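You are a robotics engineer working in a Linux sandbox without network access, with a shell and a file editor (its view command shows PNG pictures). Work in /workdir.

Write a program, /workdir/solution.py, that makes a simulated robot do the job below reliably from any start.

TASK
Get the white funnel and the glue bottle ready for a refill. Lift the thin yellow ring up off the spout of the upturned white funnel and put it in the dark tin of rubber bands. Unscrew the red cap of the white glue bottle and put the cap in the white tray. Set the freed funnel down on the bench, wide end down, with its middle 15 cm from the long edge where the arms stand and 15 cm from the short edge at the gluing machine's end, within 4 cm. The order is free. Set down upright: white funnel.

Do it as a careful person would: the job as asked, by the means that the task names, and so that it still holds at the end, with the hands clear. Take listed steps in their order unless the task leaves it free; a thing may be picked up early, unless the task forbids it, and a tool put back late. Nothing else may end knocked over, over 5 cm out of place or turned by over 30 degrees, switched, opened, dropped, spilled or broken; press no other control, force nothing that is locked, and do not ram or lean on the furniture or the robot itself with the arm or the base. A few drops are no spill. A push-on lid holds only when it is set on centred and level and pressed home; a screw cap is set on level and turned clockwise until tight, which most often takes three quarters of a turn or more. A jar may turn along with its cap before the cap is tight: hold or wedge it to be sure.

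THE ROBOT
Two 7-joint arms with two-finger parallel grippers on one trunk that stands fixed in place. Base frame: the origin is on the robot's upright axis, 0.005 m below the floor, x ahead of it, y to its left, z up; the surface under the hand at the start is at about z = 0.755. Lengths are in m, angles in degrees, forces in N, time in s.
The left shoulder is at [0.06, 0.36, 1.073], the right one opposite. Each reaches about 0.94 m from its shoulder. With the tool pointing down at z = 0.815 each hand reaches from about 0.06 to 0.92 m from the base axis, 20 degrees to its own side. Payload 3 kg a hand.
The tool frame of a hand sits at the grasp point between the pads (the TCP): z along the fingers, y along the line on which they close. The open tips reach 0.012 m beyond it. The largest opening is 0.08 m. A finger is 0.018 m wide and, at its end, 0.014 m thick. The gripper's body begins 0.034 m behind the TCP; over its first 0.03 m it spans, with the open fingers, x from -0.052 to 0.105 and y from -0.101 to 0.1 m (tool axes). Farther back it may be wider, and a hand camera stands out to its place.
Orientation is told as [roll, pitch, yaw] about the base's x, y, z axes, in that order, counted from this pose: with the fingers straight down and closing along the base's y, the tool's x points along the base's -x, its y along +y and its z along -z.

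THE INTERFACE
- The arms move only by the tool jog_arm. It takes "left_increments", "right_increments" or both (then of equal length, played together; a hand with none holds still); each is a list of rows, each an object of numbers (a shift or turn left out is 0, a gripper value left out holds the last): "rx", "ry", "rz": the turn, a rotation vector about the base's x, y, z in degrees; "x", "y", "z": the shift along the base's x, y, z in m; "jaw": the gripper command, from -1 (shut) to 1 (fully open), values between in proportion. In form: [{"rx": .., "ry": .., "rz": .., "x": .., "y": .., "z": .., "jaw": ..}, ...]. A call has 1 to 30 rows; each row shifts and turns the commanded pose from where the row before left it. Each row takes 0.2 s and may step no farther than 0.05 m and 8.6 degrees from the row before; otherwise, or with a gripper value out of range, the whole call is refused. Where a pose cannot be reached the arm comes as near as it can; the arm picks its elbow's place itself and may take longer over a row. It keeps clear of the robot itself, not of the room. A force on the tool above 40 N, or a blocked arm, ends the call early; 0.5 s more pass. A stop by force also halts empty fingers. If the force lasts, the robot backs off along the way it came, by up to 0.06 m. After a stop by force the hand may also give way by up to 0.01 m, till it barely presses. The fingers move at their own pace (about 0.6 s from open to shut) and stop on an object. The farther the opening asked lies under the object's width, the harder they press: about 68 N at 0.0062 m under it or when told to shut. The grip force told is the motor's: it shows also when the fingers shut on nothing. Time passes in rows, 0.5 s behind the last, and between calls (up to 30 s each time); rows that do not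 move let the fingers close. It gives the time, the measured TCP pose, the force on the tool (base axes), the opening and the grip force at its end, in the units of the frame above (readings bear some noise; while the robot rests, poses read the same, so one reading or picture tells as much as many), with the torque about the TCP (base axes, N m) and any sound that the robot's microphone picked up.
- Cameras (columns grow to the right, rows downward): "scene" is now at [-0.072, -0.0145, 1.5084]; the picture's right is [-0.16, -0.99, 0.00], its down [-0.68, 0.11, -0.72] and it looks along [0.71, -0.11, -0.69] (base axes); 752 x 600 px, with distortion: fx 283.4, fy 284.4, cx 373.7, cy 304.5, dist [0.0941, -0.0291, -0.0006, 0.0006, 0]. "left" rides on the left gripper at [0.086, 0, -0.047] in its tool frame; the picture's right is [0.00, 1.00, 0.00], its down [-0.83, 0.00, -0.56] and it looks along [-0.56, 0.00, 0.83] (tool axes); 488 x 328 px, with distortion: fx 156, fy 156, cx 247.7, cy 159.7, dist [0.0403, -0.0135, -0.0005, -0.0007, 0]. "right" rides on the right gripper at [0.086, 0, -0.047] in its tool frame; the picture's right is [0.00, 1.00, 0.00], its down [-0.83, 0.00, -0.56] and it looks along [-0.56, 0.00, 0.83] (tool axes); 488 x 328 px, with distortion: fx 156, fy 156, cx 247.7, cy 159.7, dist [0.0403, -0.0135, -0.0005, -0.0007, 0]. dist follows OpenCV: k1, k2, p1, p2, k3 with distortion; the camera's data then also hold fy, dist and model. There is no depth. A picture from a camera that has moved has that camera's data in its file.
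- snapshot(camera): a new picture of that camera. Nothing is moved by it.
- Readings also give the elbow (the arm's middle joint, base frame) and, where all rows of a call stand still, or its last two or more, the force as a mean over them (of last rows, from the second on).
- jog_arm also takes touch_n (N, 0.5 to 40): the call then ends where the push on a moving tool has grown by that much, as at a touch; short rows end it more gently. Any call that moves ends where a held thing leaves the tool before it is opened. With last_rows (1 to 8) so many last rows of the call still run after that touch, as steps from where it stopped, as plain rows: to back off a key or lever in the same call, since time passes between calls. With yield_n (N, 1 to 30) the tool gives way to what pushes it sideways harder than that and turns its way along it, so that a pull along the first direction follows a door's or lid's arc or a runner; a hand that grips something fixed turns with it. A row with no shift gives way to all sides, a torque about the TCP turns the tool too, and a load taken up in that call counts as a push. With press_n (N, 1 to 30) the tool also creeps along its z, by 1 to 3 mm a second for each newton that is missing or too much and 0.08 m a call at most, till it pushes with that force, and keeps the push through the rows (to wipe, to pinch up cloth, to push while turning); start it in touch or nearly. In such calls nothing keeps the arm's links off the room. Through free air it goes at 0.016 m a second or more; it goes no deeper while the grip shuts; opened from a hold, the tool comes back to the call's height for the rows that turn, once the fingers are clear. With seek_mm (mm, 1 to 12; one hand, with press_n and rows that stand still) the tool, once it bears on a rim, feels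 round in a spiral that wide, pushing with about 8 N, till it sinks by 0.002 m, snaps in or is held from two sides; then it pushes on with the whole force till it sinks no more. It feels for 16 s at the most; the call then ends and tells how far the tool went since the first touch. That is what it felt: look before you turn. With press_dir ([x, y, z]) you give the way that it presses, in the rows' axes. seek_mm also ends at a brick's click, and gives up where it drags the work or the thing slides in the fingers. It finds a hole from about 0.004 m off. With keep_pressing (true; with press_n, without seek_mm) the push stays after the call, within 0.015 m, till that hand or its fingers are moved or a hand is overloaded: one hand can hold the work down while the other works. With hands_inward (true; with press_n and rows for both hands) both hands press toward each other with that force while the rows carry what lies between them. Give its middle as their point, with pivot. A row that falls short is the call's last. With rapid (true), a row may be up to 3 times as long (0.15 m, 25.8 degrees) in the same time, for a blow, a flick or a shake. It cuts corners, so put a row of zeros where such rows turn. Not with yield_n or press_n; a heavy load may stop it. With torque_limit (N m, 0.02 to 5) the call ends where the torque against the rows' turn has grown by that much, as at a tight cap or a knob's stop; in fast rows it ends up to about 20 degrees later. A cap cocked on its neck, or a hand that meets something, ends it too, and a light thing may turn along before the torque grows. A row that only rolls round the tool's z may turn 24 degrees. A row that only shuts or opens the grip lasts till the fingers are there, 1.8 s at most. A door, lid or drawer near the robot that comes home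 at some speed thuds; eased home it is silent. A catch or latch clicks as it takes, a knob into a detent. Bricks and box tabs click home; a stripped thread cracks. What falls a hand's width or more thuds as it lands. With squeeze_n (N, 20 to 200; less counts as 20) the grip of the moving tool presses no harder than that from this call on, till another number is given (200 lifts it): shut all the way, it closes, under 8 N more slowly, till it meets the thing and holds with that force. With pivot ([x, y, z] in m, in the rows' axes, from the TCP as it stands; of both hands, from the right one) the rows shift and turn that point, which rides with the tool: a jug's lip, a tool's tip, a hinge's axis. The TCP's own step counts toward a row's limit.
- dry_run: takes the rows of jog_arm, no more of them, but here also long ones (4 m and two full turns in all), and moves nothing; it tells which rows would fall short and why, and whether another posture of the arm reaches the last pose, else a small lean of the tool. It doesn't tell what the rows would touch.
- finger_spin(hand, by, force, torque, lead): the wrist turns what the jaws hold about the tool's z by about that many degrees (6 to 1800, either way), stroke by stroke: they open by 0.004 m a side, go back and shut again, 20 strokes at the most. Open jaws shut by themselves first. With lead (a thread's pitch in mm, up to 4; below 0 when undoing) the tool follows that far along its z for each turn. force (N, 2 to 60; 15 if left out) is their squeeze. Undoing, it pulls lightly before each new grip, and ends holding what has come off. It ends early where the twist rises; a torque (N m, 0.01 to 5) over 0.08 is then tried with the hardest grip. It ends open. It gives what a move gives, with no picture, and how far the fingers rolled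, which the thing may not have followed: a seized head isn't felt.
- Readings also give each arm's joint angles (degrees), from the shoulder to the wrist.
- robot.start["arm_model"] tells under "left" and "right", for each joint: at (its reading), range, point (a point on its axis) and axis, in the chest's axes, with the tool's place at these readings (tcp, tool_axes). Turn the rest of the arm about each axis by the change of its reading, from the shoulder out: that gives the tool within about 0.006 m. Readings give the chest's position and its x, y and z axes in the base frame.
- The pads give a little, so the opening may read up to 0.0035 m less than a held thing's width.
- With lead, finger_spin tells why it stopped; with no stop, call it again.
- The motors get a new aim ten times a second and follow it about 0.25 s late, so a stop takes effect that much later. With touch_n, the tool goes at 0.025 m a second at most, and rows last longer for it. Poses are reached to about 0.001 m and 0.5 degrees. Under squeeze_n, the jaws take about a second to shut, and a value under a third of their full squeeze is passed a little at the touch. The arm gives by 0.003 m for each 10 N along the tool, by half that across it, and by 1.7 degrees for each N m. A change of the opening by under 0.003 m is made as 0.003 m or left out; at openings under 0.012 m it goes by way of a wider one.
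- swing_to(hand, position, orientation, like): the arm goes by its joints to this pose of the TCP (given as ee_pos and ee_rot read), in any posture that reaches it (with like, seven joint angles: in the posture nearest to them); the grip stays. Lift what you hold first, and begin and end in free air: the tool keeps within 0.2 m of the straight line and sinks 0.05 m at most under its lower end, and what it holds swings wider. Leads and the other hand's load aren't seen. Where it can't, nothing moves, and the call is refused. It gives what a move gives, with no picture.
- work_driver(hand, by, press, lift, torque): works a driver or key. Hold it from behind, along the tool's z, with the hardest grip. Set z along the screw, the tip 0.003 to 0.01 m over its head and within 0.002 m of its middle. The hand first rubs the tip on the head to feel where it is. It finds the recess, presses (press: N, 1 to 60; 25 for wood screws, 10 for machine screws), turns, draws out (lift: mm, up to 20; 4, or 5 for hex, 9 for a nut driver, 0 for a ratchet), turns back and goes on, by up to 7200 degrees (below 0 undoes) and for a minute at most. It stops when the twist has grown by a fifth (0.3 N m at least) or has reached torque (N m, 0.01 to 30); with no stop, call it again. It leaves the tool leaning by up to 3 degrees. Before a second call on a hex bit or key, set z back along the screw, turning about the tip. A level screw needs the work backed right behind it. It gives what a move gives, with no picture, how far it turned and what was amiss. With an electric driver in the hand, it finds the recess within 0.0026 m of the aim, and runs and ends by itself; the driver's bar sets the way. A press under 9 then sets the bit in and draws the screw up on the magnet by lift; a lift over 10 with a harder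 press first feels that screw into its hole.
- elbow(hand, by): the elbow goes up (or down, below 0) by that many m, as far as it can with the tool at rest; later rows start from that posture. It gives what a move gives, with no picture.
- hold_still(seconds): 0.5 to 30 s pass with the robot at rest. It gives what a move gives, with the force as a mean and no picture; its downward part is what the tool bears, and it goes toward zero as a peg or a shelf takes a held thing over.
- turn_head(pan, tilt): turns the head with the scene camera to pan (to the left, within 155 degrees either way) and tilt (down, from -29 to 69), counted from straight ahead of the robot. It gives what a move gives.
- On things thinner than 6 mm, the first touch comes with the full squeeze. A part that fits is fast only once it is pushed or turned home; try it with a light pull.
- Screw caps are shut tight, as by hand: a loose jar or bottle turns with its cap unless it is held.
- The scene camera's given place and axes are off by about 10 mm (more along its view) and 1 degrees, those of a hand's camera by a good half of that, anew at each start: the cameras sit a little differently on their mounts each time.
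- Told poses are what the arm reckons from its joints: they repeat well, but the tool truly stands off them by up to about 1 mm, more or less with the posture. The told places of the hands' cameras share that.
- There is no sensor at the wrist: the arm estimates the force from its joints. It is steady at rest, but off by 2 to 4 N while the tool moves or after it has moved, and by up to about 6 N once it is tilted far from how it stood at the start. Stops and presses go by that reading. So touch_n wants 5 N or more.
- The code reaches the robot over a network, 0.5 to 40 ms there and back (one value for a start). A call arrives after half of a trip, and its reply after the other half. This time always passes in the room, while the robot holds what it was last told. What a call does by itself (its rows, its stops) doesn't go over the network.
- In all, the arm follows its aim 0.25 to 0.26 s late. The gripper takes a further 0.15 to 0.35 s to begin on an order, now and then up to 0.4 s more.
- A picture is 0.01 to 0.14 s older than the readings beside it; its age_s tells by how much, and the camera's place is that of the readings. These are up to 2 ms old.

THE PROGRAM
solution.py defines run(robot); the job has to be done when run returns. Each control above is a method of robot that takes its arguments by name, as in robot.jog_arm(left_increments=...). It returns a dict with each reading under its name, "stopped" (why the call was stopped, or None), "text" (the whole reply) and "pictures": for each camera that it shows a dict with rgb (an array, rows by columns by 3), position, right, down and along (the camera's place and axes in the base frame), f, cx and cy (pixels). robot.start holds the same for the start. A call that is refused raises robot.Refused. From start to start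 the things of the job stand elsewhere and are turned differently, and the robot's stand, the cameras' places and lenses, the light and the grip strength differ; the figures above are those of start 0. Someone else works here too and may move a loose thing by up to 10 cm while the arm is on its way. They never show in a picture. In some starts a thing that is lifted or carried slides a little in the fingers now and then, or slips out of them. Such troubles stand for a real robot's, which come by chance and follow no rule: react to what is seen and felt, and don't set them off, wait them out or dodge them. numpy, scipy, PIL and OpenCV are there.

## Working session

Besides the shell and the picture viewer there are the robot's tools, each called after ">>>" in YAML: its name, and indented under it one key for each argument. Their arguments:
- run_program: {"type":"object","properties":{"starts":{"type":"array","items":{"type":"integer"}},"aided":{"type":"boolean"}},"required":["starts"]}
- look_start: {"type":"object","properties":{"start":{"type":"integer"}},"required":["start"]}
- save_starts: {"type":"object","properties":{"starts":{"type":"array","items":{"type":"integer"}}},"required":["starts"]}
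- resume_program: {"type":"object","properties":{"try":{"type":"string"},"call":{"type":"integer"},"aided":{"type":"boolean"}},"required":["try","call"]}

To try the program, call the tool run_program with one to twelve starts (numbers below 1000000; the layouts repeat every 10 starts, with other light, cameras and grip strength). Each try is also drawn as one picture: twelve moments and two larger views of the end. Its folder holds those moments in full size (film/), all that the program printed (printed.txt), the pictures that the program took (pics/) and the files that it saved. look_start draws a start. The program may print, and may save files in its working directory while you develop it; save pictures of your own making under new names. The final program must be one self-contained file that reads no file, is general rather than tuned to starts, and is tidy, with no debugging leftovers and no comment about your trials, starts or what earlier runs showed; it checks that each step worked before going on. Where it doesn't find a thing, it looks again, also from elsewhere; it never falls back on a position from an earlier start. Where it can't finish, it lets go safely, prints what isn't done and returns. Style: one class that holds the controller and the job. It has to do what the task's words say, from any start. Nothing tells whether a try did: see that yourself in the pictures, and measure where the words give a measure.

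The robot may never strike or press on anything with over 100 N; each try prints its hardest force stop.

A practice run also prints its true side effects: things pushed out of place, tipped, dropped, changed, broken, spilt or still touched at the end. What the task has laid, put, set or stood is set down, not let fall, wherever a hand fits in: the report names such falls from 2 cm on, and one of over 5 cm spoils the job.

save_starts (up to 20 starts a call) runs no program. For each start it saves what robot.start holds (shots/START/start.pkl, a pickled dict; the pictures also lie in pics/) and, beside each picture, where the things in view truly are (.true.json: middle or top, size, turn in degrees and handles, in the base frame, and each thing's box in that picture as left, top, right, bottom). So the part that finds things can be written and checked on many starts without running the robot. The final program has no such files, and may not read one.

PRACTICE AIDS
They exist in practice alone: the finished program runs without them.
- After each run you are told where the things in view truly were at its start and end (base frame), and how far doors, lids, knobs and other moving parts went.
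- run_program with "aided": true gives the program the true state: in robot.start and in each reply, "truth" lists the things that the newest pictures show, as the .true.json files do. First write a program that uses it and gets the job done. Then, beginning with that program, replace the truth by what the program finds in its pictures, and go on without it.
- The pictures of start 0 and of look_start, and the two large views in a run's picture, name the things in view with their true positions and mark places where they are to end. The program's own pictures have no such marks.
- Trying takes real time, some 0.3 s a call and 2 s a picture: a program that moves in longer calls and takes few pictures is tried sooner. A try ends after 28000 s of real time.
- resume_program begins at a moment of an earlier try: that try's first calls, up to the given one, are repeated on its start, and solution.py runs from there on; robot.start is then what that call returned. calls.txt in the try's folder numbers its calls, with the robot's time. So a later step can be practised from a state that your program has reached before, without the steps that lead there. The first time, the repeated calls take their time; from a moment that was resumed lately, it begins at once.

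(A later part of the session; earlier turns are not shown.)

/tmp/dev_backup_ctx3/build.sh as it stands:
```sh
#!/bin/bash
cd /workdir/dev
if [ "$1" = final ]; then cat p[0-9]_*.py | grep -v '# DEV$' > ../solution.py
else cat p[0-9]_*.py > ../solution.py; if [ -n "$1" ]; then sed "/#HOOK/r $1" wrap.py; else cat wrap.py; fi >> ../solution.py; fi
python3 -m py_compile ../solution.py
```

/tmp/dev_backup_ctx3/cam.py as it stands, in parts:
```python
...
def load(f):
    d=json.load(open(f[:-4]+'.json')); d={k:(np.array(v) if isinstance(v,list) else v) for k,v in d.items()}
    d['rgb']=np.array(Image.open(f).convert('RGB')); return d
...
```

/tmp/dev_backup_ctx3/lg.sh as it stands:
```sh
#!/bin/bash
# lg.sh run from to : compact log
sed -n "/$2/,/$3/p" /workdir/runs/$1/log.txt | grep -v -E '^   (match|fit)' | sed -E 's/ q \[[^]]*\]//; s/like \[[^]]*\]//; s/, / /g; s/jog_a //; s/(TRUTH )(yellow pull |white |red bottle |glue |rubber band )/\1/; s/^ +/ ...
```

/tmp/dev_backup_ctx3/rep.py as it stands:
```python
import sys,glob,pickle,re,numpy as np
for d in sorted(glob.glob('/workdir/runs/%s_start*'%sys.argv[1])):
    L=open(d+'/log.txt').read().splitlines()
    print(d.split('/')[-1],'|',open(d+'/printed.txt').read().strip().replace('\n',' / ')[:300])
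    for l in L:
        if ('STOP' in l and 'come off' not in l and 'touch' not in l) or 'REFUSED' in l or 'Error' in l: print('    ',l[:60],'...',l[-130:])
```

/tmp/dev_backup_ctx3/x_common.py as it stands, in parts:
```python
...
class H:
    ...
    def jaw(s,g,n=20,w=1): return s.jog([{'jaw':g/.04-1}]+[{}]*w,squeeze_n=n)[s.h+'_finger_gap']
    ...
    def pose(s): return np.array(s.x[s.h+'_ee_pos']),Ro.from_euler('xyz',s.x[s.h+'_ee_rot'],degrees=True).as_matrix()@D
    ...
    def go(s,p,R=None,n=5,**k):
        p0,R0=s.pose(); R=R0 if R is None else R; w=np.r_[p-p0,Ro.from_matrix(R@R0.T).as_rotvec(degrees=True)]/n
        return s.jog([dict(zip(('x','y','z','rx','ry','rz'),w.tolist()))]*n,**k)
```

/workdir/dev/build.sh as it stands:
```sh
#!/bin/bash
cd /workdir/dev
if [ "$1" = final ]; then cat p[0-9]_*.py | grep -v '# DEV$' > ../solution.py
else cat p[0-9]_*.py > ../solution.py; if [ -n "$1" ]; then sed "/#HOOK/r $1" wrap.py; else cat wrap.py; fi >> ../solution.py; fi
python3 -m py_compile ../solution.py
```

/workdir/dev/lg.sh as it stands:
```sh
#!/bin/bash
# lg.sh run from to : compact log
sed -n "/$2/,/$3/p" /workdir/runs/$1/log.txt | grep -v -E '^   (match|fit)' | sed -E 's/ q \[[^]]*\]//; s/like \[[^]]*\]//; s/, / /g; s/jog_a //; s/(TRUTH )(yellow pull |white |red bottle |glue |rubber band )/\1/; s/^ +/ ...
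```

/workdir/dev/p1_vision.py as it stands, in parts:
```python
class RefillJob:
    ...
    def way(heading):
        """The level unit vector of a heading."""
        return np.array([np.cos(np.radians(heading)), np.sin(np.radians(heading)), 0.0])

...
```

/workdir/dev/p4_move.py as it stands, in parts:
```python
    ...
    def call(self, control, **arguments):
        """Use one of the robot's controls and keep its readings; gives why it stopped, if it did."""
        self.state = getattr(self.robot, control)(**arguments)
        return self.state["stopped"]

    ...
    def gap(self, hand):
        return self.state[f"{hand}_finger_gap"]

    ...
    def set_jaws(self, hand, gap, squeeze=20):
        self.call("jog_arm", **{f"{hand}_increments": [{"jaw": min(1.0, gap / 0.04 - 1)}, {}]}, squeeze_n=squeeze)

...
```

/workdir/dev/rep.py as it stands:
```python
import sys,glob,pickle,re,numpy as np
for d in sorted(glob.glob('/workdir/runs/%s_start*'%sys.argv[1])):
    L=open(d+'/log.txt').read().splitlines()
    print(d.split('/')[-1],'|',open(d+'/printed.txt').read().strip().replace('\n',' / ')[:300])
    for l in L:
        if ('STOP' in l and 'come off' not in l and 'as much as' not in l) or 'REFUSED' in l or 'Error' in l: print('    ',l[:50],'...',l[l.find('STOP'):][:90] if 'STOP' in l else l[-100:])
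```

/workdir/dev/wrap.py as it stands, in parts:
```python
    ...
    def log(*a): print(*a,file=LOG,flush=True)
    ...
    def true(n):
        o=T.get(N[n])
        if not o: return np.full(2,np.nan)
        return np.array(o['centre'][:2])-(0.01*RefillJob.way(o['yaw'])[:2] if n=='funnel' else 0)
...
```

```bash
cd /workdir/dev && ./lg.sh 026_start34 "deliver \['tin" "pick \['funnel" 90; python3 rep.py 026 | grep '^  '; grep -h -E "CLING" ../runs/026_*/log.txt; python3 -c "
import pickle
T=pickle.load(open('../runs/026_start34/state.pkl','rb'))['T']
for n in('rubber band tin','tangle of rubber bands','yellow pull ring','red bottle cap','white work tray'): print(T[n])"
```

```text
> deliver ['tin']
> plan_delivery .0s {'price': .03 'end': [.83 .11 .79] 'total': .93}
TRUTH ring [.562 .108 .888] -83.0 1
#48 63s l [.5584 .1077 .9005] F [-2.1 .8 -2.0] g .0278 19.4
TRUTH ring [.69 .108 .804] -81.0 12
#49 66s l [.6868 .1075 .8163] F [-2.7 2.0 .0] g .0272 19.3
TRUTH ring [.837 .109 .803] -78.0 12
#50 68s l [.8334 .108 .8154] F [-1.7 .3 -1.3] g .0272 19.2
TRUTH ring [.836 .109 .781] -78.0 12
#51 71s l [.8328 .1076 .7929] F [-1.9 1.0 1.7] g .0272 18.8   TOUCH
#52 72s l [.8324 .108 .7909] F [-2.3 2.5 1.7] g .0272 18.9   TOUCH
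TRUTH ring [.837 .108 .778] -78.0 0
#53 74s l [.8326 .108 .7904] F [-1.3 2.5 .8] g .0412 .0
#54 75s l [.833 .1081 .8301] F [-1.9 1.9 -2.2] g .0412 .0
#55 76s l [.8328 .1087 .9408] F [.1 .7 -1.4] g .0412 .0
> find ['ring']
> find ['tin']
> find ['funnel']
#60 82s l [.8329 .1082 .9815] F [-.8 2.4 -.7] g .0412 .1
#61 85s swing l [.4984 .0915 .9778] F [-.3 1.4 1.0] g .0412 .1
> pick ['funnel' .103 'goal']
      #46 59s jog_a l [0.4154, 0.1467, 0.8936] F [1.2,  ... STOP stopped in row 4 (left hand): the held thing left the tool; the commanded pose is now
      #70 88s jog_a l [0.4827, 0.158, 0.9129] F [1.1, 0 ... STOP stopped in row 4 (left hand): the held thing left the tool; the commanded pose is now
      #48 64s jog_a l [0.6319, 0.0931, 0.8698] F [-1.1, ... STOP stopped in row 4 (left hand): the held thing left the tool; the commanded pose is now
{'name': 'rubber band tin', 'centre': [0.831, 0.108, 0.76], 'size': [0.267, 0.13, 0.038], 'yaw': 102.0, 'tilt': 0, 'foot_top_z': [0.741, 0.779]}
{'name': 'tangle of rubber bands', 'centre': [0.878, 0.031, 0.761], 'size': [0.08, 0.057, 0.031], 'yaw': 102.0, 'tilt': 0, 'foot_top_z': [0.745, 0.776]}
{'name': 'yellow pull ring', 'centre': [0.837, 0.108, 0.779], 'size': [0.031, 0.067, 0.007], 'yaw': -78.0, 'tilt': 0, 'foot_top_z': [0.775, 0.782]}
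{'name': 'red bottle cap', 'centre': [0.722, -0.04, 0.753], 'size': [0.036, 0.036, 0.016], 'yaw': 92.0, 'tilt': 0, 'foot_top_z': [0.745, 0.761]}
{'name': 'white work tray', 'centre': [0.72, -0.077, 0.756], 'size': [0.17, 0.1, 0.03], 'yaw': 87.0, 'tilt': 0, 'foot_top_z': [0.741, 0.771]}
```

```bash
cd /workdir && (cat dev/x_common.py; cat <<'EOF'
def run(robot):
    a=H(robot,'left'); a.go(a.pose()[0]+[-.005,0,.004]); a.jaw(.05); a.go(a.pose()[0]+[0,0,.15]); print(a.T()['yellow pull ring'])
EOF
) > solution.py
```

```text
(no output)
```

>>> resume_program:
  try: "026_start34"
  call: 50
  aided: true

```text
start 34: the program ran to its end; ended at 73 s after 5 calls; force stops 0; side effects: yellow pull ring was let fall 3 cm into its place; picture: runs/027_start34/film.png
truly, at the start (base frame, m): yellow pull ring middle [0.47, 0.109, 0.815], turned -84.0 degrees; rubber band tin middle [0.83, 0.109, 0.76], turned 102.0 degrees; glue bottle middle [0.564, -0.208, 0.825], turned 173.0 degrees; white work tray middle [0.72, -0.076, 0.756], turned 87.0 degrees; white funnel middle [0.471, 0.099, 0.804], turned -84.0 degrees; bench back strip top [0.51, -0.372, 0.741], turned 87.0 degrees; red bottle cap middle [0.564, -0.208, 0.905], turned 173.0 degrees; batch card middle [0.698, -0.261, 0.75], turned 96.0 degrees; glued block of batch cards middle [0.694, -0.265, 0.746], turned 89.0 degrees; rubber stamp middle [0.685, -0.39, 0.782], turned 87.0 degrees; tally sheet middle [0.834, -0.254, 0.755], its own corners [[0.915, -0.328, 0.755], [0.93, -0.201, 0.756], [0.752, -0.18, 0.756], [0.737, -0.307, 0.755]], 100% lying open; large shoe heel middle [0.746, -0.471, 0.754], turned -2.0 degrees; glue pot lid middle [0.873, -0.107, 0.825], turned 87.0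 degrees; tally book middle [0.849, -0.257, 0.749], turned 83.0 degrees; small shoe heel middle [0.676, -0.536, 0.751], turned -67.0 degrees; tangle of rubber bands middle [0.783, 0.186, 0.761], turned 102.0 degrees
truly, at the end (base frame, m): yellow pull ring middle [0.831, 0.107, 0.779], turned -77.0 degrees; rubber band tin middle [0.83, 0.109, 0.76], turned 102.0 degrees; glue bottle middle [0.564, -0.208, 0.825], turned 173.0 degrees; white work tray middle [0.72, -0.076, 0.756], turned 87.0 degrees; white funnel middle [0.471, 0.099, 0.804], turned -84.0 degrees; bench back strip top [0.51, -0.372, 0.741], turned 87.0 degrees; tangle of rubber bands middle [0.801, 0.101, 0.761], turned 102.0 degrees; tangle of rubber bands middle [0.859, 0.115, 0.761], turned 103.0 degrees; tangle of rubber bands middle [0.783, 0.186, 0.761], turned 102.0 degrees; tangle of rubber bands middle [0.877, 0.032, 0.761], turned 102.0 degrees; tangle of rubber bands middle [0.818, 0.019, 0.761], turned 102.0 degrees; tangle of rubber bands middle [0.841, 0.198, 0.761], turned 102.0 degrees; leather strip middle [0.916, 0.086, 0.743], turned 105.0 degrees; leather strip middle [0.931, 0.097, 0.743], turned 108.0 degrees; leather strip middle [0.941, 0.112, 0.743], turned 113.0 degrees; glue pot lid middle [0.873, -0.107, 0.825], turned 87.0 degrees
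truly, parts that move: power knob turns from 0 (shut) to 90 (open) degrees: 0 at the start, 0 to 0 on the way, 0 at the end
{'name': 'yellow pull ring', 'centre': [0.831, 0.107, 0.779], 'size': [0.031, 0.067, 0.007], 'yaw': -77.0, 'tilt': 0, 'foot_top_z': [0.775, 0.782]}
```

```bash
cd /workdir/dev && cat > h_ind.py <<'EOF'
    lay={(468,224):0,(561,-52):1,(418,149):2,(523,50):3,(470,109):4,(607,35):5,(585,-47):15,(458,202):6,(397,-31):7,(471,21):9}.get(tuple(int(round(v*1e3)) for v in true('ring')),8)
    plan=eval(open('/workdir/dev/ind.txt').read()).get(lay,{}); log('LAYOUT',lay,plan); cnt={}
    mh=j.move_hands
    def mh2(targets,pace=.035,**k):
        h=list(targets)[0]; n=j.held[h]
        if n:
            cnt[n]=cnt.get(n,0)+1; ev=plan.get((n,cnt[n]))
            if isinstance(ev,float):
                at,turn=targets[h]; p=j.pose(h)[0]; mh({h:(p+ev*(at-p),None)},pace); log('INDUCED loss',n)
                d=(at-p)/max(np.linalg.norm(at-p),1e-6)*pace*(ev<1); row=dict(zip('xyz',d.tolist()))
                j.call('jog_arm',**{h+'_increments':[dict(jaw=min(1,(j.gap(h)+.008)/.04-1)),row,row]}); j.set_jaws(h,0,30); j.state[h+'_grasp_force']=0
                return 'the held thing left the tool'
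            if isinstance(ev,tuple):
                log('INDUCED move',ev); j.places[ev[0]].at=j.places[ev[0]].at+ev[1]*j.way(j.places[ev[0]].yaw+ev[2])[:2]
        return mh(targets,pace,**k)
    j.move_hands=mh2
EOF
cat > ind.txt <<'EOF'
{0:{('cap',1):1.0,('funnel',3):.5},
 4:{('cap',2):1.0,('ring',2):('tin',.1,90)},
 6:{('cap',4):.5,('ring',2):.7},
 9:{('bottle',2):.5,('bottle',6):.5,('cap',2):('tray',.05,90)},
 1:{('cap',2):('tray',.1,90),('ring',2):('tin',.05,-90)}}
EOF
./build.sh h_ind.py
```

```text
(no output)
```

>>> run_program:
  starts: [30,34,36,39,31]
  aided: true

```text
start 30: the program ran to its end; ended at 416 s after 318 calls; force stops 0; side effects: none; picture: runs/028_start30/film.png
truly, at the start (base frame, m): yellow pull ring middle [0.468, 0.224, 0.832], turned -90.0 degrees; rubber band tin middle [0.85, 0.166, 0.777], turned 110.0 degrees; glue bottle middle [0.543, -0.083, 0.842], turned 44.0 degrees; white work tray middle [0.767, -0.033, 0.773], turned 95.0 degrees; white funnel middle [0.468, 0.214, 0.821], turned -90.0 degrees; bench back strip top [0.602, -0.355, 0.758], turned 95.0 degrees; red bottle cap middle [0.543, -0.083, 0.922], turned 44.0 degrees; batch card middle [0.772, -0.219, 0.767], turned 104.0 degrees; glued block of batch cards middle [0.768, -0.224, 0.763], turned 97.0 degrees; rubber stamp middle [0.777, -0.349, 0.799], turned 95.0 degrees; glue pot lid middle [0.923, -0.042, 0.842], turned 95.0 degrees
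truly, at the end (base frame, m): yellow pull ring middle [0.855, 0.168, 0.796], turned 112.0 degrees; rubber band tin middle [0.85, 0.166, 0.777], turned 110.0 degrees; glue bottle middle [0.544, -0.083, 0.842], turned 44.0 degrees; white work tray middle [0.767, -0.033, 0.773], turned 95.0 degrees; white funnel middle [0.571, 0.185, 0.821], turned -96.0 degrees; bench back strip top [0.602, -0.355, 0.758], turned 95.0 degrees; red bottle cap middle [0.544, -0.083, 0.925], turned 5.0 degrees
truly, parts that move: power knob turns from 0 (shut) to 90 (open) degrees: 0 at the start, 0 to 0 on the way, 0 at the end
Setback: the funnel is not in the left hand
Setback: the cap is not in the left hand
Setback: the bottle is no longer where it was seen
Setback: the bottle is no longer where it was seen
Setback: the bottle is no longer where it was seen
Setback: the bottle is no longer where it was seen
Setback: the bottle is no longer where it was seen
Setback: the bottle is no longer where it was seen
Setback: the bottle is no longer where it was seen
Not done: the cap is not in the tray

start 34: the program ran to its end; ended at 365 s after 223 calls; force stops 0; side effects: none; picture: runs/028_start34/film.png
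truly, at the start (base frame, m): yellow pull ring middle [0.47, 0.109, 0.815], turned -84.0 degrees; rubber band tin middle [0.83, 0.109, 0.76], turned 102.0 degrees; glue bottle middle [0.564, -0.208, 0.825], turned 173.0 degrees; white work tray middle [0.72, -0.076, 0.756], turned 87.0 degrees; white funnel middle [0.471, 0.099, 0.804], turned -84.0 degrees; bench back strip top [0.51, -0.372, 0.741], turned 87.0 degrees; red bottle cap middle [0.564, -0.208, 0.905], turned 173.0 degrees; batch card middle [0.698, -0.261, 0.75], turned 96.0 degrees; glued block of batch cards middle [0.694, -0.265, 0.746], turned 89.0 degrees; rubber stamp middle [0.685, -0.39, 0.782], turned 87.0 degrees; tally sheet middle [0.834, -0.254, 0.755], its own corners [[0.915, -0.328, 0.755], [0.93, -0.201, 0.756], [0.752, -0.18, 0.756], [0.737, -0.307, 0.755]], 100% lying open; large shoe heel middle [0.746, -0.471, 0.754], turned -2.0 degrees; glue pot lid middle [0.873, -0.107, 0.825], turned 87.0 degrees; tally book middle [0.849, -0.257, 0.749], turned 83.0 degrees; small shoe heel middle [0.676, -0.536, 0.751], turned -67.0 degrees; tangle of rubber bands middle [0.783, 0.186, 0.761], turned 102.0 degrees
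truly, at the end (base frame, m): yellow pull ring middle [0.832, 0.111, 0.779], turned -78.0 degrees; rubber band tin middle [0.83, 0.108, 0.76], turned 102.0 degrees; glue bottle middle [0.564, -0.207, 0.825], turned -172.0 degrees; white work tray middle [0.72, -0.077, 0.756], turned 87.0 degrees; white funnel middle [0.559, 0.168, 0.804], turned -84.0 degrees; bench back strip top [0.51, -0.372, 0.741], turned 87.0 degrees; rubber stamp middle [0.685, -0.39, 0.782], turned 87.0 degrees; small shoe heel middle [0.676, -0.536, 0.751], turned -67.0 degrees; large shoe heel middle [0.659, -0.59, 0.749], turned 90.0 degrees; medium shoe heel middle [0.673, -0.652, 0.752], turned 108.0 degrees
Setback: the cap is not in the left hand
Done.

start 36: the program ran to its end; ended at 323 s after 210 calls; force stops 0; side effects: none; picture: runs/028_start36/film.png
truly, at the start (base frame, m): yellow pull ring middle [0.458, 0.202, 0.82], turned 89.0 degrees; rubber band tin middle [0.811, 0.097, 0.766], turned 103.0 degrees; glue bottle middle [0.533, -0.039, 0.831], turned -7.0 degrees; white work tray middle [0.703, -0.089, 0.762], turned 88.0 degrees; white funnel middle [0.458, 0.212, 0.809], turned 89.0 degrees; bench back strip top [0.498, -0.388, 0.747], turned 88.0 degrees; red bottle cap middle [0.533, -0.039, 0.91], turned -7.0 degrees; glue pot lid middle [0.857, -0.118, 0.83], turned 88.0 degrees; batch card middle [0.684, -0.274, 0.756], turned 97.0 degrees; glued block of batch cards middle [0.68, -0.279, 0.752], turned 90.0 degrees; rubber stamp middle [0.673, -0.404, 0.787], turned 88.0 degrees
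truly, at the end (base frame, m): yellow pull ring middle [0.816, 0.097, 0.784], turned -80.0 degrees; rubber band tin middle [0.812, 0.096, 0.766], turned 103.0 degrees; glue bottle middle [0.533, -0.039, 0.831], turned -7.0 degrees; white work tray middle [0.704, -0.089, 0.762], turned 88.0 degrees; white funnel middle [0.537, 0.172, 0.809], turned 92.0 degrees; bench back strip top [0.498, -0.388, 0.747], turned 88.0 degrees; rubber stamp middle [0.673, -0.404, 0.787], turned 88.0 degrees; small shoe heel middle [0.666, -0.55, 0.756], turned -67.0 degrees; large shoe heel middle [0.65, -0.604, 0.754], turned 91.0 degrees; large shoe heel middle [0.735, -0.483, 0.759], turned -1.0 degrees; medium shoe heel middle [0.664, -0.666, 0.758], turned 109.0 degrees
truly, parts that move: power knob turns from 0 (shut) to 90 (open) degrees: 0 at the start, 0 to 0 on the way, 0 at the end
Setback: the ring is not in the left hand
Setback: the cap is not in the left hand
Done.

start 39: the program ran to its end; ended at 313 s after 212 calls; force stops 0; side effects: none; picture: runs/028_start39/film.png
truly, at the start (base frame, m): yellow pull ring middle [0.471, 0.021, 0.83], turned -17.0 degrees; rubber band tin middle [0.835, 0.152, 0.776], turned 111.0 degrees; glue bottle middle [0.622, -0.362, 0.841], turned 177.0 degrees; white work tray middle [0.754, -0.048, 0.772], turned 96.0 degrees; white funnel middle [0.481, 0.018, 0.82], turned -17.0 degrees; bench back strip top [0.592, -0.372, 0.757], turned 96.0 degrees; red bottle cap middle [0.622, -0.362, 0.921], turned 177.0 degrees; rubber stamp middle [0.768, -0.363, 0.798], turned 96.0 degrees; batch card middle [0.761, -0.233, 0.766], turned 105.0 degrees; glued block of batch cards middle [0.757,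 -0.239, 0.762], turned 98.0 degrees; tangle of rubber bands middle [0.776, 0.221, 0.777], turned 111.0 degrees
truly, at the end (base frame, m): yellow pull ring middle [0.847, 0.153, 0.793], turned -73.0 degrees; rubber band tin middle [0.835, 0.152, 0.776], turned 111.0 degrees; glue bottle middle [0.62, -0.365, 0.841], turned -175.0 degrees; white work tray middle [0.755, -0.048, 0.772], turned 96.0 degrees; white funnel middle [0.562, 0.177, 0.82], turned -16.0 degrees; bench back strip top [0.592, -0.372, 0.757], turned 96.0 degrees
Done.

start 31: the program ran to its end; ended at 338 s after 224 calls; force stops 0; side effects: none; picture: runs/028_start31/film.png
truly, at the start (base frame, m): yellow pull ring middle [0.561, -0.052, 0.813], turned -173.0 degrees; rubber band tin middle [0.822, -0.006, 0.759], turned 98.0 degrees; glue bottle middle [0.406, -0.22, 0.824], turned -68.0 degrees; white work tray middle [0.699, -0.184, 0.755], turned 83.0 degrees; white funnel middle [0.551, -0.054, 0.802], turned -173.0 degrees; bench back strip top [0.47, -0.464, 0.74], turned 83.0 degrees; red bottle cap middle [0.406, -0.22, 0.903], turned -68.0 degrees; rubber stamp middle [0.642, -0.494, 0.78], turned 83.0 degrees; batch card middle [0.665, -0.366, 0.749], turned 92.0 degrees; glued block of batch cards middle [0.66, -0.37, 0.745], turned 85.0 degrees; tangle of rubber bands middle [0.78, 0.074, 0.759], turned 98.0 degrees; glue pot lid middle [0.85, -0.225, 0.824], turned 83.0 degrees; tally sheet middle [0.8, -0.369, 0.754], its own corners [[0.877, -0.448, 0.753], [0.901, -0.323, 0.754], [0.724, -0.289, 0.754], [0.7, -0.415, 0.753]], 100% lying open; tangle of rubber bands middle [0.84, 0.082, 0.759], turned 98.0 degrees
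truly, at the end (base frame, m): yellow pull ring middle [0.89, -0.075, 0.78], turned -81.0 degrees; rubber band tin middle [0.822, -0.006, 0.759], turned 98.0 degrees; glue bottle middle [0.406, -0.221, 0.824], turned -63.0 degrees; white work tray middle [0.7, -0.183, 0.755], turned 83.0 degrees; white funnel middle [0.546, 0.08, 0.802], turned -173.0 degrees; bench back strip top [0.47, -0.464, 0.74], turned 83.0 degrees; rubber stamp middle [0.642, -0.494, 0.78], turned 83.0 degrees; glued block of batch cards middle [0.66, -0.37, 0.745], turned 85.0 degrees; batch card middle [0.665, -0.366, 0.749], turned 92.0 degrees; small shoe heel middle [0.624, -0.639, 0.749], turned -71.0 degrees; large shoe heel middle [0.698, -0.579, 0.752], turned -6.0 degrees; large shoe heel middle [0.603, -0.691, 0.748], turned 86.0 degrees
truly, parts that move: power knob turns from 0 (shut) to 90 (open) degrees: 0 at the start, 0 to 0 on the way, 0 at the end
Setback: no way to take the ring
Setback: no way to take the ring
Setback: no way to take the ring
Setback: no way to take the ring
Setback: no way to take the ring
Setback: no way to take the ring
Setback: no way to take the ring
Not done: the ring is not in the tin
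```

```bash
cd /workdir && ls dev runs | head -100 && wc -l dev/p*.py
```

```text
dev:
base.py
build.sh
cam.py
crop.py
e1.py
e2.py
e3.py
e4.py
e5.py
e6.py
ed.py
h_ind.py
h_repick.py
hold.py
ind.txt
ld.py
lg.sh
m.png
m1.png
mounts.pkl
off.py
p0_head.py
p1_vision.py
p2_find.py
p3_plan.py
p4_move.py
p5_job.py
rep.py
sheet.py
summ.py
t1.py
t10.py
t11.py
t12.py
t13.py
t14.py
t15.py
t16.py
t17.py
t18.py
t2.py
t3.py
t4.py
t5.py
t6.py
t7.py
t8.py
t9.py
wrap.py
x_common.py

runs:
004_start0
005_start0
006_start0
007_start0
007_start1
007_start15
007_start2
007_start3
007_start35
007_start4
007_start5
007_start6
007_start7
007_start8
007_start9
008_start10
009_start11
009_start12
009_start13
009_start14
009_start16
009_start17
009_start18
009_start19
009_start25
009_start45
010_start12
010_start17
010_start20
010_start21
010_start22
010_start23
010_start24
010_start25
010_start26
010_start28
010_start29
010_start55
011_start17
012_start17
013_start17
014_start17
015_start17
016_start17
017_start17
018_start21
   66 dev/p0_head.py
  168 dev/p1_vision.py
  316 dev/p2_find.py
  317 dev/p3_plan.py
  139 dev/p4_move.py
  333 dev/p5_job.py
 1339 total
```

```bash
cd /workdir && cat dev/p0_head.py dev/p5_job.py
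```

```text
"""Get the funnel and the glue bottle ready for a refill.

The hand cameras calibrate themselves on the bench and find its corner and the things on it.
The ring goes from the funnel into the tin, the funnel to its place by the corner, and the cap,
unscrewed by one hand while the other holds the bottle, into the tray.
Lengths are in m and angles in degrees; heights of things are counted from the bench top.
"""
import contextlib
import itertools
from types import SimpleNamespace

import cv2
import numpy as np
from scipy.optimize import least_squares
from scipy.spatial import cKDTree
from scipy.spatial.transform import Rotation

HANDS = ("left", "right")
SIDE = {"left": 1, "right": -1}
OTHER = {"left": "right", "right": "left"}
UP = np.array([0.0, 0.0, 1.0])
FINGERS_DOWN = np.diag([-1.0, 1.0, -1.0])

ROUGH_BENCH_Z = 0.755
WORK_MIDDLE, WORK_DEPTH = np.array([0.6, 0.0]), 0.57
GOAL_FROM_EDGES = 0.15
MOST_TRIES = 8

# Round things as stacks of (height, radius), the containers as (length, width, height).
SHAPES = {
    "funnel": (((0.004, 0.058), (0.0064, 0.058), (0.073, 0.0092)), ((0.073, 0.0085), (0.1257, 0.0064))),
    "bottle": (((0.155, 0.0178), (0.1713, 0.0178)), ((0.150, 0.0172), (0.152, 0.0172))),
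}
LEAST_SHARES = {"funnel": 0.62, "bottle": 0.85}
BOXES = {"tray": (0.170, 0.100, 0.030), "tin": (0.267, 0.130, 0.038)}
BULK = {"funnel": ((0.012, 0.078), (0.045, 0.052), (0.08, 0.035), (0.127, 0.01)),
        "bottle": ((0.135, 0.033), (0.172, 0.02))}
RING_HALF_AXES, LEAST_RING_SCORE = (0.031, 0.012), 0.42
RING_HEIGHT, SPOUT_GRIP_HEIGHT, BOTTLE_GRIP_HEIGHT, CAP_HEIGHT = 0.0735, 0.103, 0.07, 0.163
BANDS_HEIGHT, COLLAR_HEIGHT = 0.032, 0.151

# The least and the greatest opening of fingers that hold a thing.
GRIP_GAPS = {"ring": (0.02, 0.07), "funnel": (0.008, 0.024), "bottle": (0.054, 0.07), "cap": (0.011, 0.042)}

# Balls (x, y, z, radius in the tool frame) that fill a hand and its wrist.
HAND_BALLS = np.array(
    [(0, 0, -0.135, 0.046), (0, 0, -0.17, 0.048), (0, 0, -0.21, 0.05), (0, 0, -0.25, 0.046),
     (0, 0.065, -0.125, 0.025), (0, -0.065, -0.125, 0.025), (0.09, 0, -0.062, 0.02),
     (0.055, 0, -0.08, 0.012), (-0.032, 0, -0.06, 0.022)]
    + [(0, y, z, 0.026) for y in (-0.078, -0.04, 0, 0.04, 0.078) for z in (-0.06, -0.085)])
FINGER_BALLS = ((0.007, 0.004, 0.008), (0.009, -0.012, 0.01), (0.012, -0.027, 0.012))  # y from the pad, z, radius
CAMERA_AT, CAMERA_ALONG = np.array([0.086, 0, -0.047]), np.array([-0.56, 0, 0.83])

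# Where both hands look from at first: x, y to the hand's own side, height, turn and lean.
SURVEY = ((0.50, 0.20, 0.305, 0, 25), (0.56, 0.20, 0.275, 55, 5), (0.66, 0.17, 0.315, 0, 45),
          (0.56, 0.16, 0.275, -55, 10), (0.60, 0.20, 0.275, 0, -5))

# How things look from above: shade, height of the outline, its half length, half width and
# corner radius, and the least score of a true match.
LOOKS = {
    "funnel": ("white", 0.003, 0.0575, 0.0575, 0.0575, 0.58),
    "tray": ("white", 0.026, 0.085, 0.05, 0.012, 0.55),
    "tin": ("green", 0.03, 0.1335, 0.065, 0.015, 0.55),
    "bottle": ("red", 0.165, 0.019, 0.019, 0.019, 0.5),
    "cap": ("red", 0.012, 0.019, 0.019, 0.019, 0.35),
}

    # ------------------------------------------------------------------ looking

    def look_round(self, shift=0.0):
        """Views of the whole working area, by both hands from several sides."""
        views = []
        for x, y, height, turn, lean in SURVEY:
            self.move_hands({hand: (self.over((x + shift / 2, side * y + shift - 0.03), height + abs(shift) / 2),
                                    self.aim(180 + side * turn, lean)) for hand, side in SIDE.items()})
            views += [self.snapshot(hand) for hand in HANDS]
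        return views

    def survey(self):
        """Calibrate the cameras, and find the bench and the things on it."""
        earlier = []
        for shift in (0.0, -0.1, 0.08):
            views = self.look_round(shift)
            earlier += views
            if not self.calibrate(earlier):
                continue
            self.learn_wood(views)
            if (self.find_corner(earlier) and self.find_bench_height(views) and self.find_corner(earlier)
                    and all(self.spot(views, name, 0.6) for name in (*BULK, *BOXES))):
                self.map_clutter(views)
                self.places["ring"] = SimpleNamespace(at=self.places["funnel"].at, height=RING_HEIGHT)
                return
        raise self.Setback("the bench or a thing on it was not found")

    def look_at(self, place, turn):
        """A view of a place from above, by a free hand, turned by an angle from its easiest heading."""
        options = []
        for hand, lean, more in itertools.product(HANDS, (30, 15, 0, -10), (0, -30, 30)):
            if not self.held[hand]:
                outward = place - self.arms[hand].points[0, :2]
                axes = self.aim(self.heading(outward) + 180 + turn + more, lean)
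                sight = axes @ CAMERA_ALONG
                tcp = self.over(place, 0.06) + 0.26 * sight / sight[2] - axes @ CAMERA_AT
                options.append(SimpleNamespace(hand=hand, poses=[(tcp, axes)], price=(
                    (30 - lean) / 30 + abs(more) / 60 + np.linalg.norm(outward) + 0.6 * (hand != self.busy_hand))))
        best = self.cheapest(options, lambda option: self.rate_reach(option, other=self.partner(option.hand)))
        if not best:
            return []
        self.go_to(best)
        return [self.snapshot(best.hand)]

    def views_of(self, place):
        """Ever more thorough looks at a place, each with the half width of the area to search."""
        if self.busy_hand:
            tcp, turn = self.pose(self.busy_hand)
            sight = self.over(place, 0.04) - tcp - turn @ CAMERA_AT
            if -sight[2] > 0.15 and min(-sight[2], sight @ turn @ CAMERA_ALONG) > 0.85 * np.linalg.norm(sight):
                yield [self.snapshot(self.busy_hand)], 0.16
        for turn in (0, 70, -70):
            yield self.look_at(place, turn), 0.16 if turn == 0 else 0.25
        if not any(self.held.values()):
            for hand in HANDS:
                self.park(hand)
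            yield self.look_round(), 0.6

    def find(self, *names):
        """Look until one of the things is seen, and give its name."""
        for views, half in self.views_of(self.places[names[0]].at):
            seen = self.track(views, half)
            for name in names:
                if name in seen if name in BOXES else self.spot(views, name, half):
                    return name
        raise self.Setback(f"the {names[0]} was not found")

    # ------------------------------------------------------------------ taking and setting down

    def hover_over(self, name, height, into):
        """Bring a hand over a thing, planning anew until it lies where the plan has it."""
        for _ in range(4):
            planned = self.places[name].at
            grip = self.plan_grip(name, height, into)
            self.go_to(grip)
            self.set_jaws(grip.hand, grip.opening)
            views = [self.snapshot(grip.hand)]
            self.track(views)
            self.need(self.spot(views, name), f"the {name} is not under the hand")
            if np.linalg.norm(self.places[name].at - planned) < 0.015:
                return grip
        raise self.Setback(f"the {name} does not stay in one place")

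    def pick(self, name, height, into):
        """Take the ring, the funnel or the loose cap from above, and lift it."""
        grip = self.hover_over(name, height, into)
        hand, turn, at_funnel = grip.hand, grip.poses[0][1], height > 0.06
        for clear in (0.075 if name == "ring" else 0.05, 0.0):
            place = self.places[name]
            if name == "ring":
                heading = self.heading(turn[:, 1]) + 90
                by = (place.yaw + grip.skew - heading + 90) % 180 - 90
                self.need(abs(by) < 20, "the ring has turned")
                turn = self.aim(heading + by, grip.lean)
            tcp = self.over(self.places["funnel"].at if at_funnel else place.at, height) - turn @ grip.offset
            if clear:
                self.move(hand, tcp + clear * UP, turn)
                seen = self.spot([self.snapshot(hand)], name, 0.03)
                self.need(seen and np.linalg.norm(self.places[name].at - place.at) < 0.015, f"the {name} has moved")
        self.move(hand, tcp + 0.04 * UP, turn, 0.015)
        if at_funnel:
            self.need(self.feel(hand, tcp, turn) < 0.004, f"the fingers met something by the {name}")
            self.confirm(hand, "funnel")
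        else:
            self.need(self.feel(hand, tcp - 0.005 * UP, turn) < 0.014, f"the fingers met something by the {name}")
            self.move(hand, self.pose(hand)[0] + 0.001 * UP)
        self.take(hand, name, 22 if name == "ring" else 30)
        taken_at = self.pose(hand)[0]
        if at_funnel and name == "ring":
            self.move(hand, taken_at + 0.018 * UP, pace=0.006)
            self.confirm(hand, "funnel")
        self.move(hand, taken_at + grip.lift * UP, pace=0.012)
        return grip

    def deliver(self, grip, into):
        """Carry a held thing to its spot, and let go where it touches down at the right height."""
        hand = grip.hand
        for _ in range(4):
            way = self.plan_delivery(grip, self.joints(hand), into)
            if not way:
                into = "bench"
                way = self.need(self.plan_delivery(grip, self.joints(hand), into), f"no way on with the {grip.name}")
            for at, turn in way.poses:
                if np.linalg.norm(at - self.pose(hand)[0]) > 0.003 or np.abs(turn - self.pose(hand)[1]).max() > 0.03:
                    self.move(hand, at, turn, 0.02)
            if 0.003 < self.feel(hand, way.end - 0.016 * UP) < 0.034:
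                self.release(hand, 0.035 if grip.name == "funnel" else 0.014)
                self.move(hand, self.pose(hand)[0] + 0.04 * UP, pace=0.012)
                self.rise(hand, 0.2)
                return
            self.need(into in BOXES, f"the {grip.name} did not come to rest on the bench")
            self.move(hand, self.over(self.pose(hand)[0], 0.24), pace=0.02)
            self.track([self.snapshot(hand)])
        raise self.Setback(f"the {grip.name} does not come to rest in the {into}")

    # ------------------------------------------------------------------ the bottle

    def hold_bottle(self):
        """Take the bottle from the side, and stand it where the other hand reaches its cap."""
        for _ in range(4):
            hold = self.plan_side_hold()
            hand, turn = hold.hand, hold.poses[0][1]
            self.rise(hand, 0.34)
            self.go_to(hold)
            self.set_jaws(hand, 0.08)
            self.need(self.spot([self.snapshot(hand)], "bottle"), "the bottle is not before the hand")
            if np.linalg.norm(self.places["bottle"].at - hold.home) < 0.012:
                break
        else:
            raise self.Setback("the bottle does not stay in one place")
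        self.places["bottle"].at, self.side_hold = hold.home, hold
        before, tcp = hold.poses[1][0], hold.poses[2][0]
        for height in (0.235, 0.15, BOTTLE_GRIP_HEIGHT):
            self.move(hand, self.over(before, height), turn, 0.025)
            shift = self.confirm(hand, "bottle")
        aside = turn[:, 1] * (turn[:, 1] @ shift)
        self.move(hand, (before + tcp) / 2 + aside, turn, 0.015)
        aside = turn[:, 1] * (turn[:, 1] @ self.confirm(hand, "bottle"))
        self.need(self.feel(hand, tcp + aside, turn) < 0.005, "the fingers met something by the bottle")
        self.take(hand, "bottle", 40)
        hold.taken_at = self.pose(hand)[0]
        self.shift_bottle(hold.shift)

    def shift_bottle(self, shift):
        """Stand the held bottle at a shift from where it was taken, carrying it just off the bench."""
        hold = self.side_hold
        at, end = self.pose(hold.hand)[0], hold.taken_at + shift
        if np.linalg.norm((end - at)[:2]) > 0.01:
            self.move(hold.hand, at + 0.008 * UP, pace=0.004)
            self.move(hold.hand, np.r_[end[:2], at[2] + 0.008], pace=0.008)
            self.feel(hold.hand, np.r_[end[:2], at[2] - 0.001])
        self.places["bottle"].at = hold.home + shift[:2]

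    def open_from_bottle(self, hand):
        """Open the hand round the bottle; True unless the collar is seen to go along with a finger."""
        before = self.snapshot(hand)
        self.release(hand, 0.08)
        collar = self.project(before, self.over(self.places["bottle"].at, COLLAR_HEIGHT))
        patch = cv2.getRectSubPix(before.rgb, (130, 70), tuple(map(float, collar)))
        area = cv2.getRectSubPix(self.snapshot(hand).rgb, (130 + 80, 70 + 20), tuple(map(float, collar)))
        column = cv2.minMaxLoc(cv2.matchTemplate(area, patch, cv2.TM_CCOEFF_NORMED))[3][0]
        self.dbg = (before.gap, column - 40, collar)  # DEV
        return abs(column - 40) < 11

    def free_bottle(self, hand):
        """Let go of the bottle; where it clings to a finger, rock the open hand and try again."""
        at, turn = self.pose(hand)
        for by in (6, 8, 10, 10, 12, 12):
            if self.open_from_bottle(hand):
                return
            for angle in (-by, 3, 0):
                self.move_hands({hand: (at, turn @ Rotation.from_euler("y", angle, degrees=True).as_matrix())})
            self.take(hand, "bottle", 20)
        raise self.Setback("the bottle clings to a finger")

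    def leave_bottle(self):
        """Stand the bottle back in its place, open the hand, and draw it back and up."""
        hand = self.side_hold.hand
        if self.held[hand]:
            with contextlib.suppress(self.Setback):
                self.shift_bottle(np.zeros(3))
        if self.held[hand]:
            self.free_bottle(hand)
        else:
            self.set_jaws(hand, 0.08)
        at, turn = self.pose(hand)
        back = np.clip(0.089 - (self.places["bottle"].at - at[:2]) @ turn[:2, 2], 0, 0.089)
        self.move_hands({hand: (at - back * turn[:, 2], None)}, 0.015)
        self.rise(hand, 0.34)
        self.side_hold = None

    def unscrew(self):
        """Unscrew the cap of the held bottle and lift it off; gives the grip on it."""
        hand, bottle = OTHER[self.side_hold.hand], self.places["bottle"]
        grip = self.plan_cap_grip(hand, bottle.at, self.partner(hand))
        self.need(np.isfinite(grip.total), "no way to the cap")
        self.go_to(grip)
        self.set_jaws(hand, grip.opening)
        turn = grip.poses[0][1]
        for clear in (0.03, 0.0):
            bottle.at = bottle.at + self.confirm(hand, "bottle")[:2]
            tcp = self.over(bottle.at, CAP_HEIGHT + clear) - turn @ grip.offset
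            self.need(self.feel(hand, tcp, turn) < 0.003, "the fingers met something by the cap")
        self.places["cap"] = SimpleNamespace(at=bottle.at)
        self.take(hand, "cap", 20)
        for force in (45, 60, 60, 60):
            self.call("finger_spin", hand=hand, by=-720, force=force, torque=2.5, lead=-4)
            if "come off" in self.state["text"]:
                break
        else:
            self.release(hand, 0.016)
            raise self.Setback("the cap does not come off")
        self.take(hand, "cap", 30)
        self.need(self.feel(hand, self.pose(hand)[0] + 0.018 * UP) < 0.003, "the cap still hangs on the bottle")
        self.move(hand, self.over(self.pose(hand)[0], CAP_HEIGHT + 0.055), pace=0.02)
        self.ease_wrist(hand)
        return grip

    # ------------------------------------------------------------------ the job

    def goal(self):
        return self.corner + GOAL_FROM_EDGES * self.bench_axes.sum(0)

    def is_in(self, name, container):
        """Whether a thing that was just seen lies in a container, after a look at that too."""
        self.find(container)
        return self.lies_in(self.places[name].at, container)

    def ring_is_in_tin(self):
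        self.find("ring")
        return self.places["ring"].height < 0.06 and self.is_in("ring", "tin")

    def put_ring_in_tin(self):
        self.deliver(self.pick("ring", self.places["ring"].height, "tin"), "tin")

    def funnel_is_in_place(self):
        self.find("funnel")
        return np.linalg.norm(self.places["funnel"].at - self.goal()) < 0.03

    def put_funnel_in_place(self):
        self.deliver(self.pick("funnel", SPOUT_GRIP_HEIGHT, "goal"), "goal")

    def cap_is_in_tray(self):
        if "cap" not in self.places:
            self.find("bottle")
            return False
        if self.find("cap", "bottle") == "bottle":
            del self.places["cap"]
            return False
        return self.is_in("cap", "tray")

    def put_cap_in_tray(self):
        if "cap" in self.places:
            self.deliver(self.pick("cap", self.places["cap"].height - 0.003, "tray"), "tray")
        else:
            self.hold_bottle()
            self.deliver(self.unscrew(), "tray")
            self.let_go()

    def let_go(self):
        """Set down whatever is held, and get the hands clear of the things."""
        for hand in [OTHER[self.side_hold.hand]] if self.side_hold else HANDS:
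            if self.held[hand]:
                with contextlib.suppress(self.Setback):
                    self.feel(hand, self.over(self.pose(hand)[0], 0.01))
                    self.release(hand, 0.02)
            self.rise(hand)
        if self.side_hold:
            self.park(OTHER[self.side_hold.hand])
            self.leave_bottle()

    def work(self):
        """Do each part until a look shows it done, then look at them all again; gives what isn't done."""
        parts = {"the ring is not in the tin": (self.ring_is_in_tin, self.put_ring_in_tin),
                 "the funnel is not in its place": (self.funnel_is_in_place, self.put_funnel_in_place),
                 "the cap is not in the tray": (self.cap_is_in_tray, self.put_cap_in_tray)}
        self.undone, tries, unchecked = set(parts), dict.fromkeys(parts, 0), list(parts)
        self.survey()
        while unchecked:
            part = unchecked[0]
            is_done, do = parts[part]
            try:
                if is_done():
                    self.undone.discard(part)
                    unchecked.remove(part)
                    continue
                self.undone.add(part)
                if tries[part] < MOST_TRIES:
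                    unchecked += [other for other in parts if other not in unchecked and tries[other] <= MOST_TRIES]
                    do()
            except (self.Setback, self.robot.Refused) as setback:
                print(f"Setback: {setback}")
                self.undone.add(part)
                self.let_go()
            tries[part] += 1
            if tries[part] > MOST_TRIES:
                unchecked.remove(part)

    def run(self):
        try:
            self.work()
        except (self.Setback, self.robot.Refused) as setback:
            print(f"Stopped: {setback}")
        with contextlib.suppress(self.Setback, self.robot.Refused):
            self.let_go()
            for hand in HANDS:
                self.park(hand)
        print("Not done: " + "; ".join(sorted(self.undone)) if self.undone else "Done.")


def run(robot):
    RefillJob(robot).run()
```

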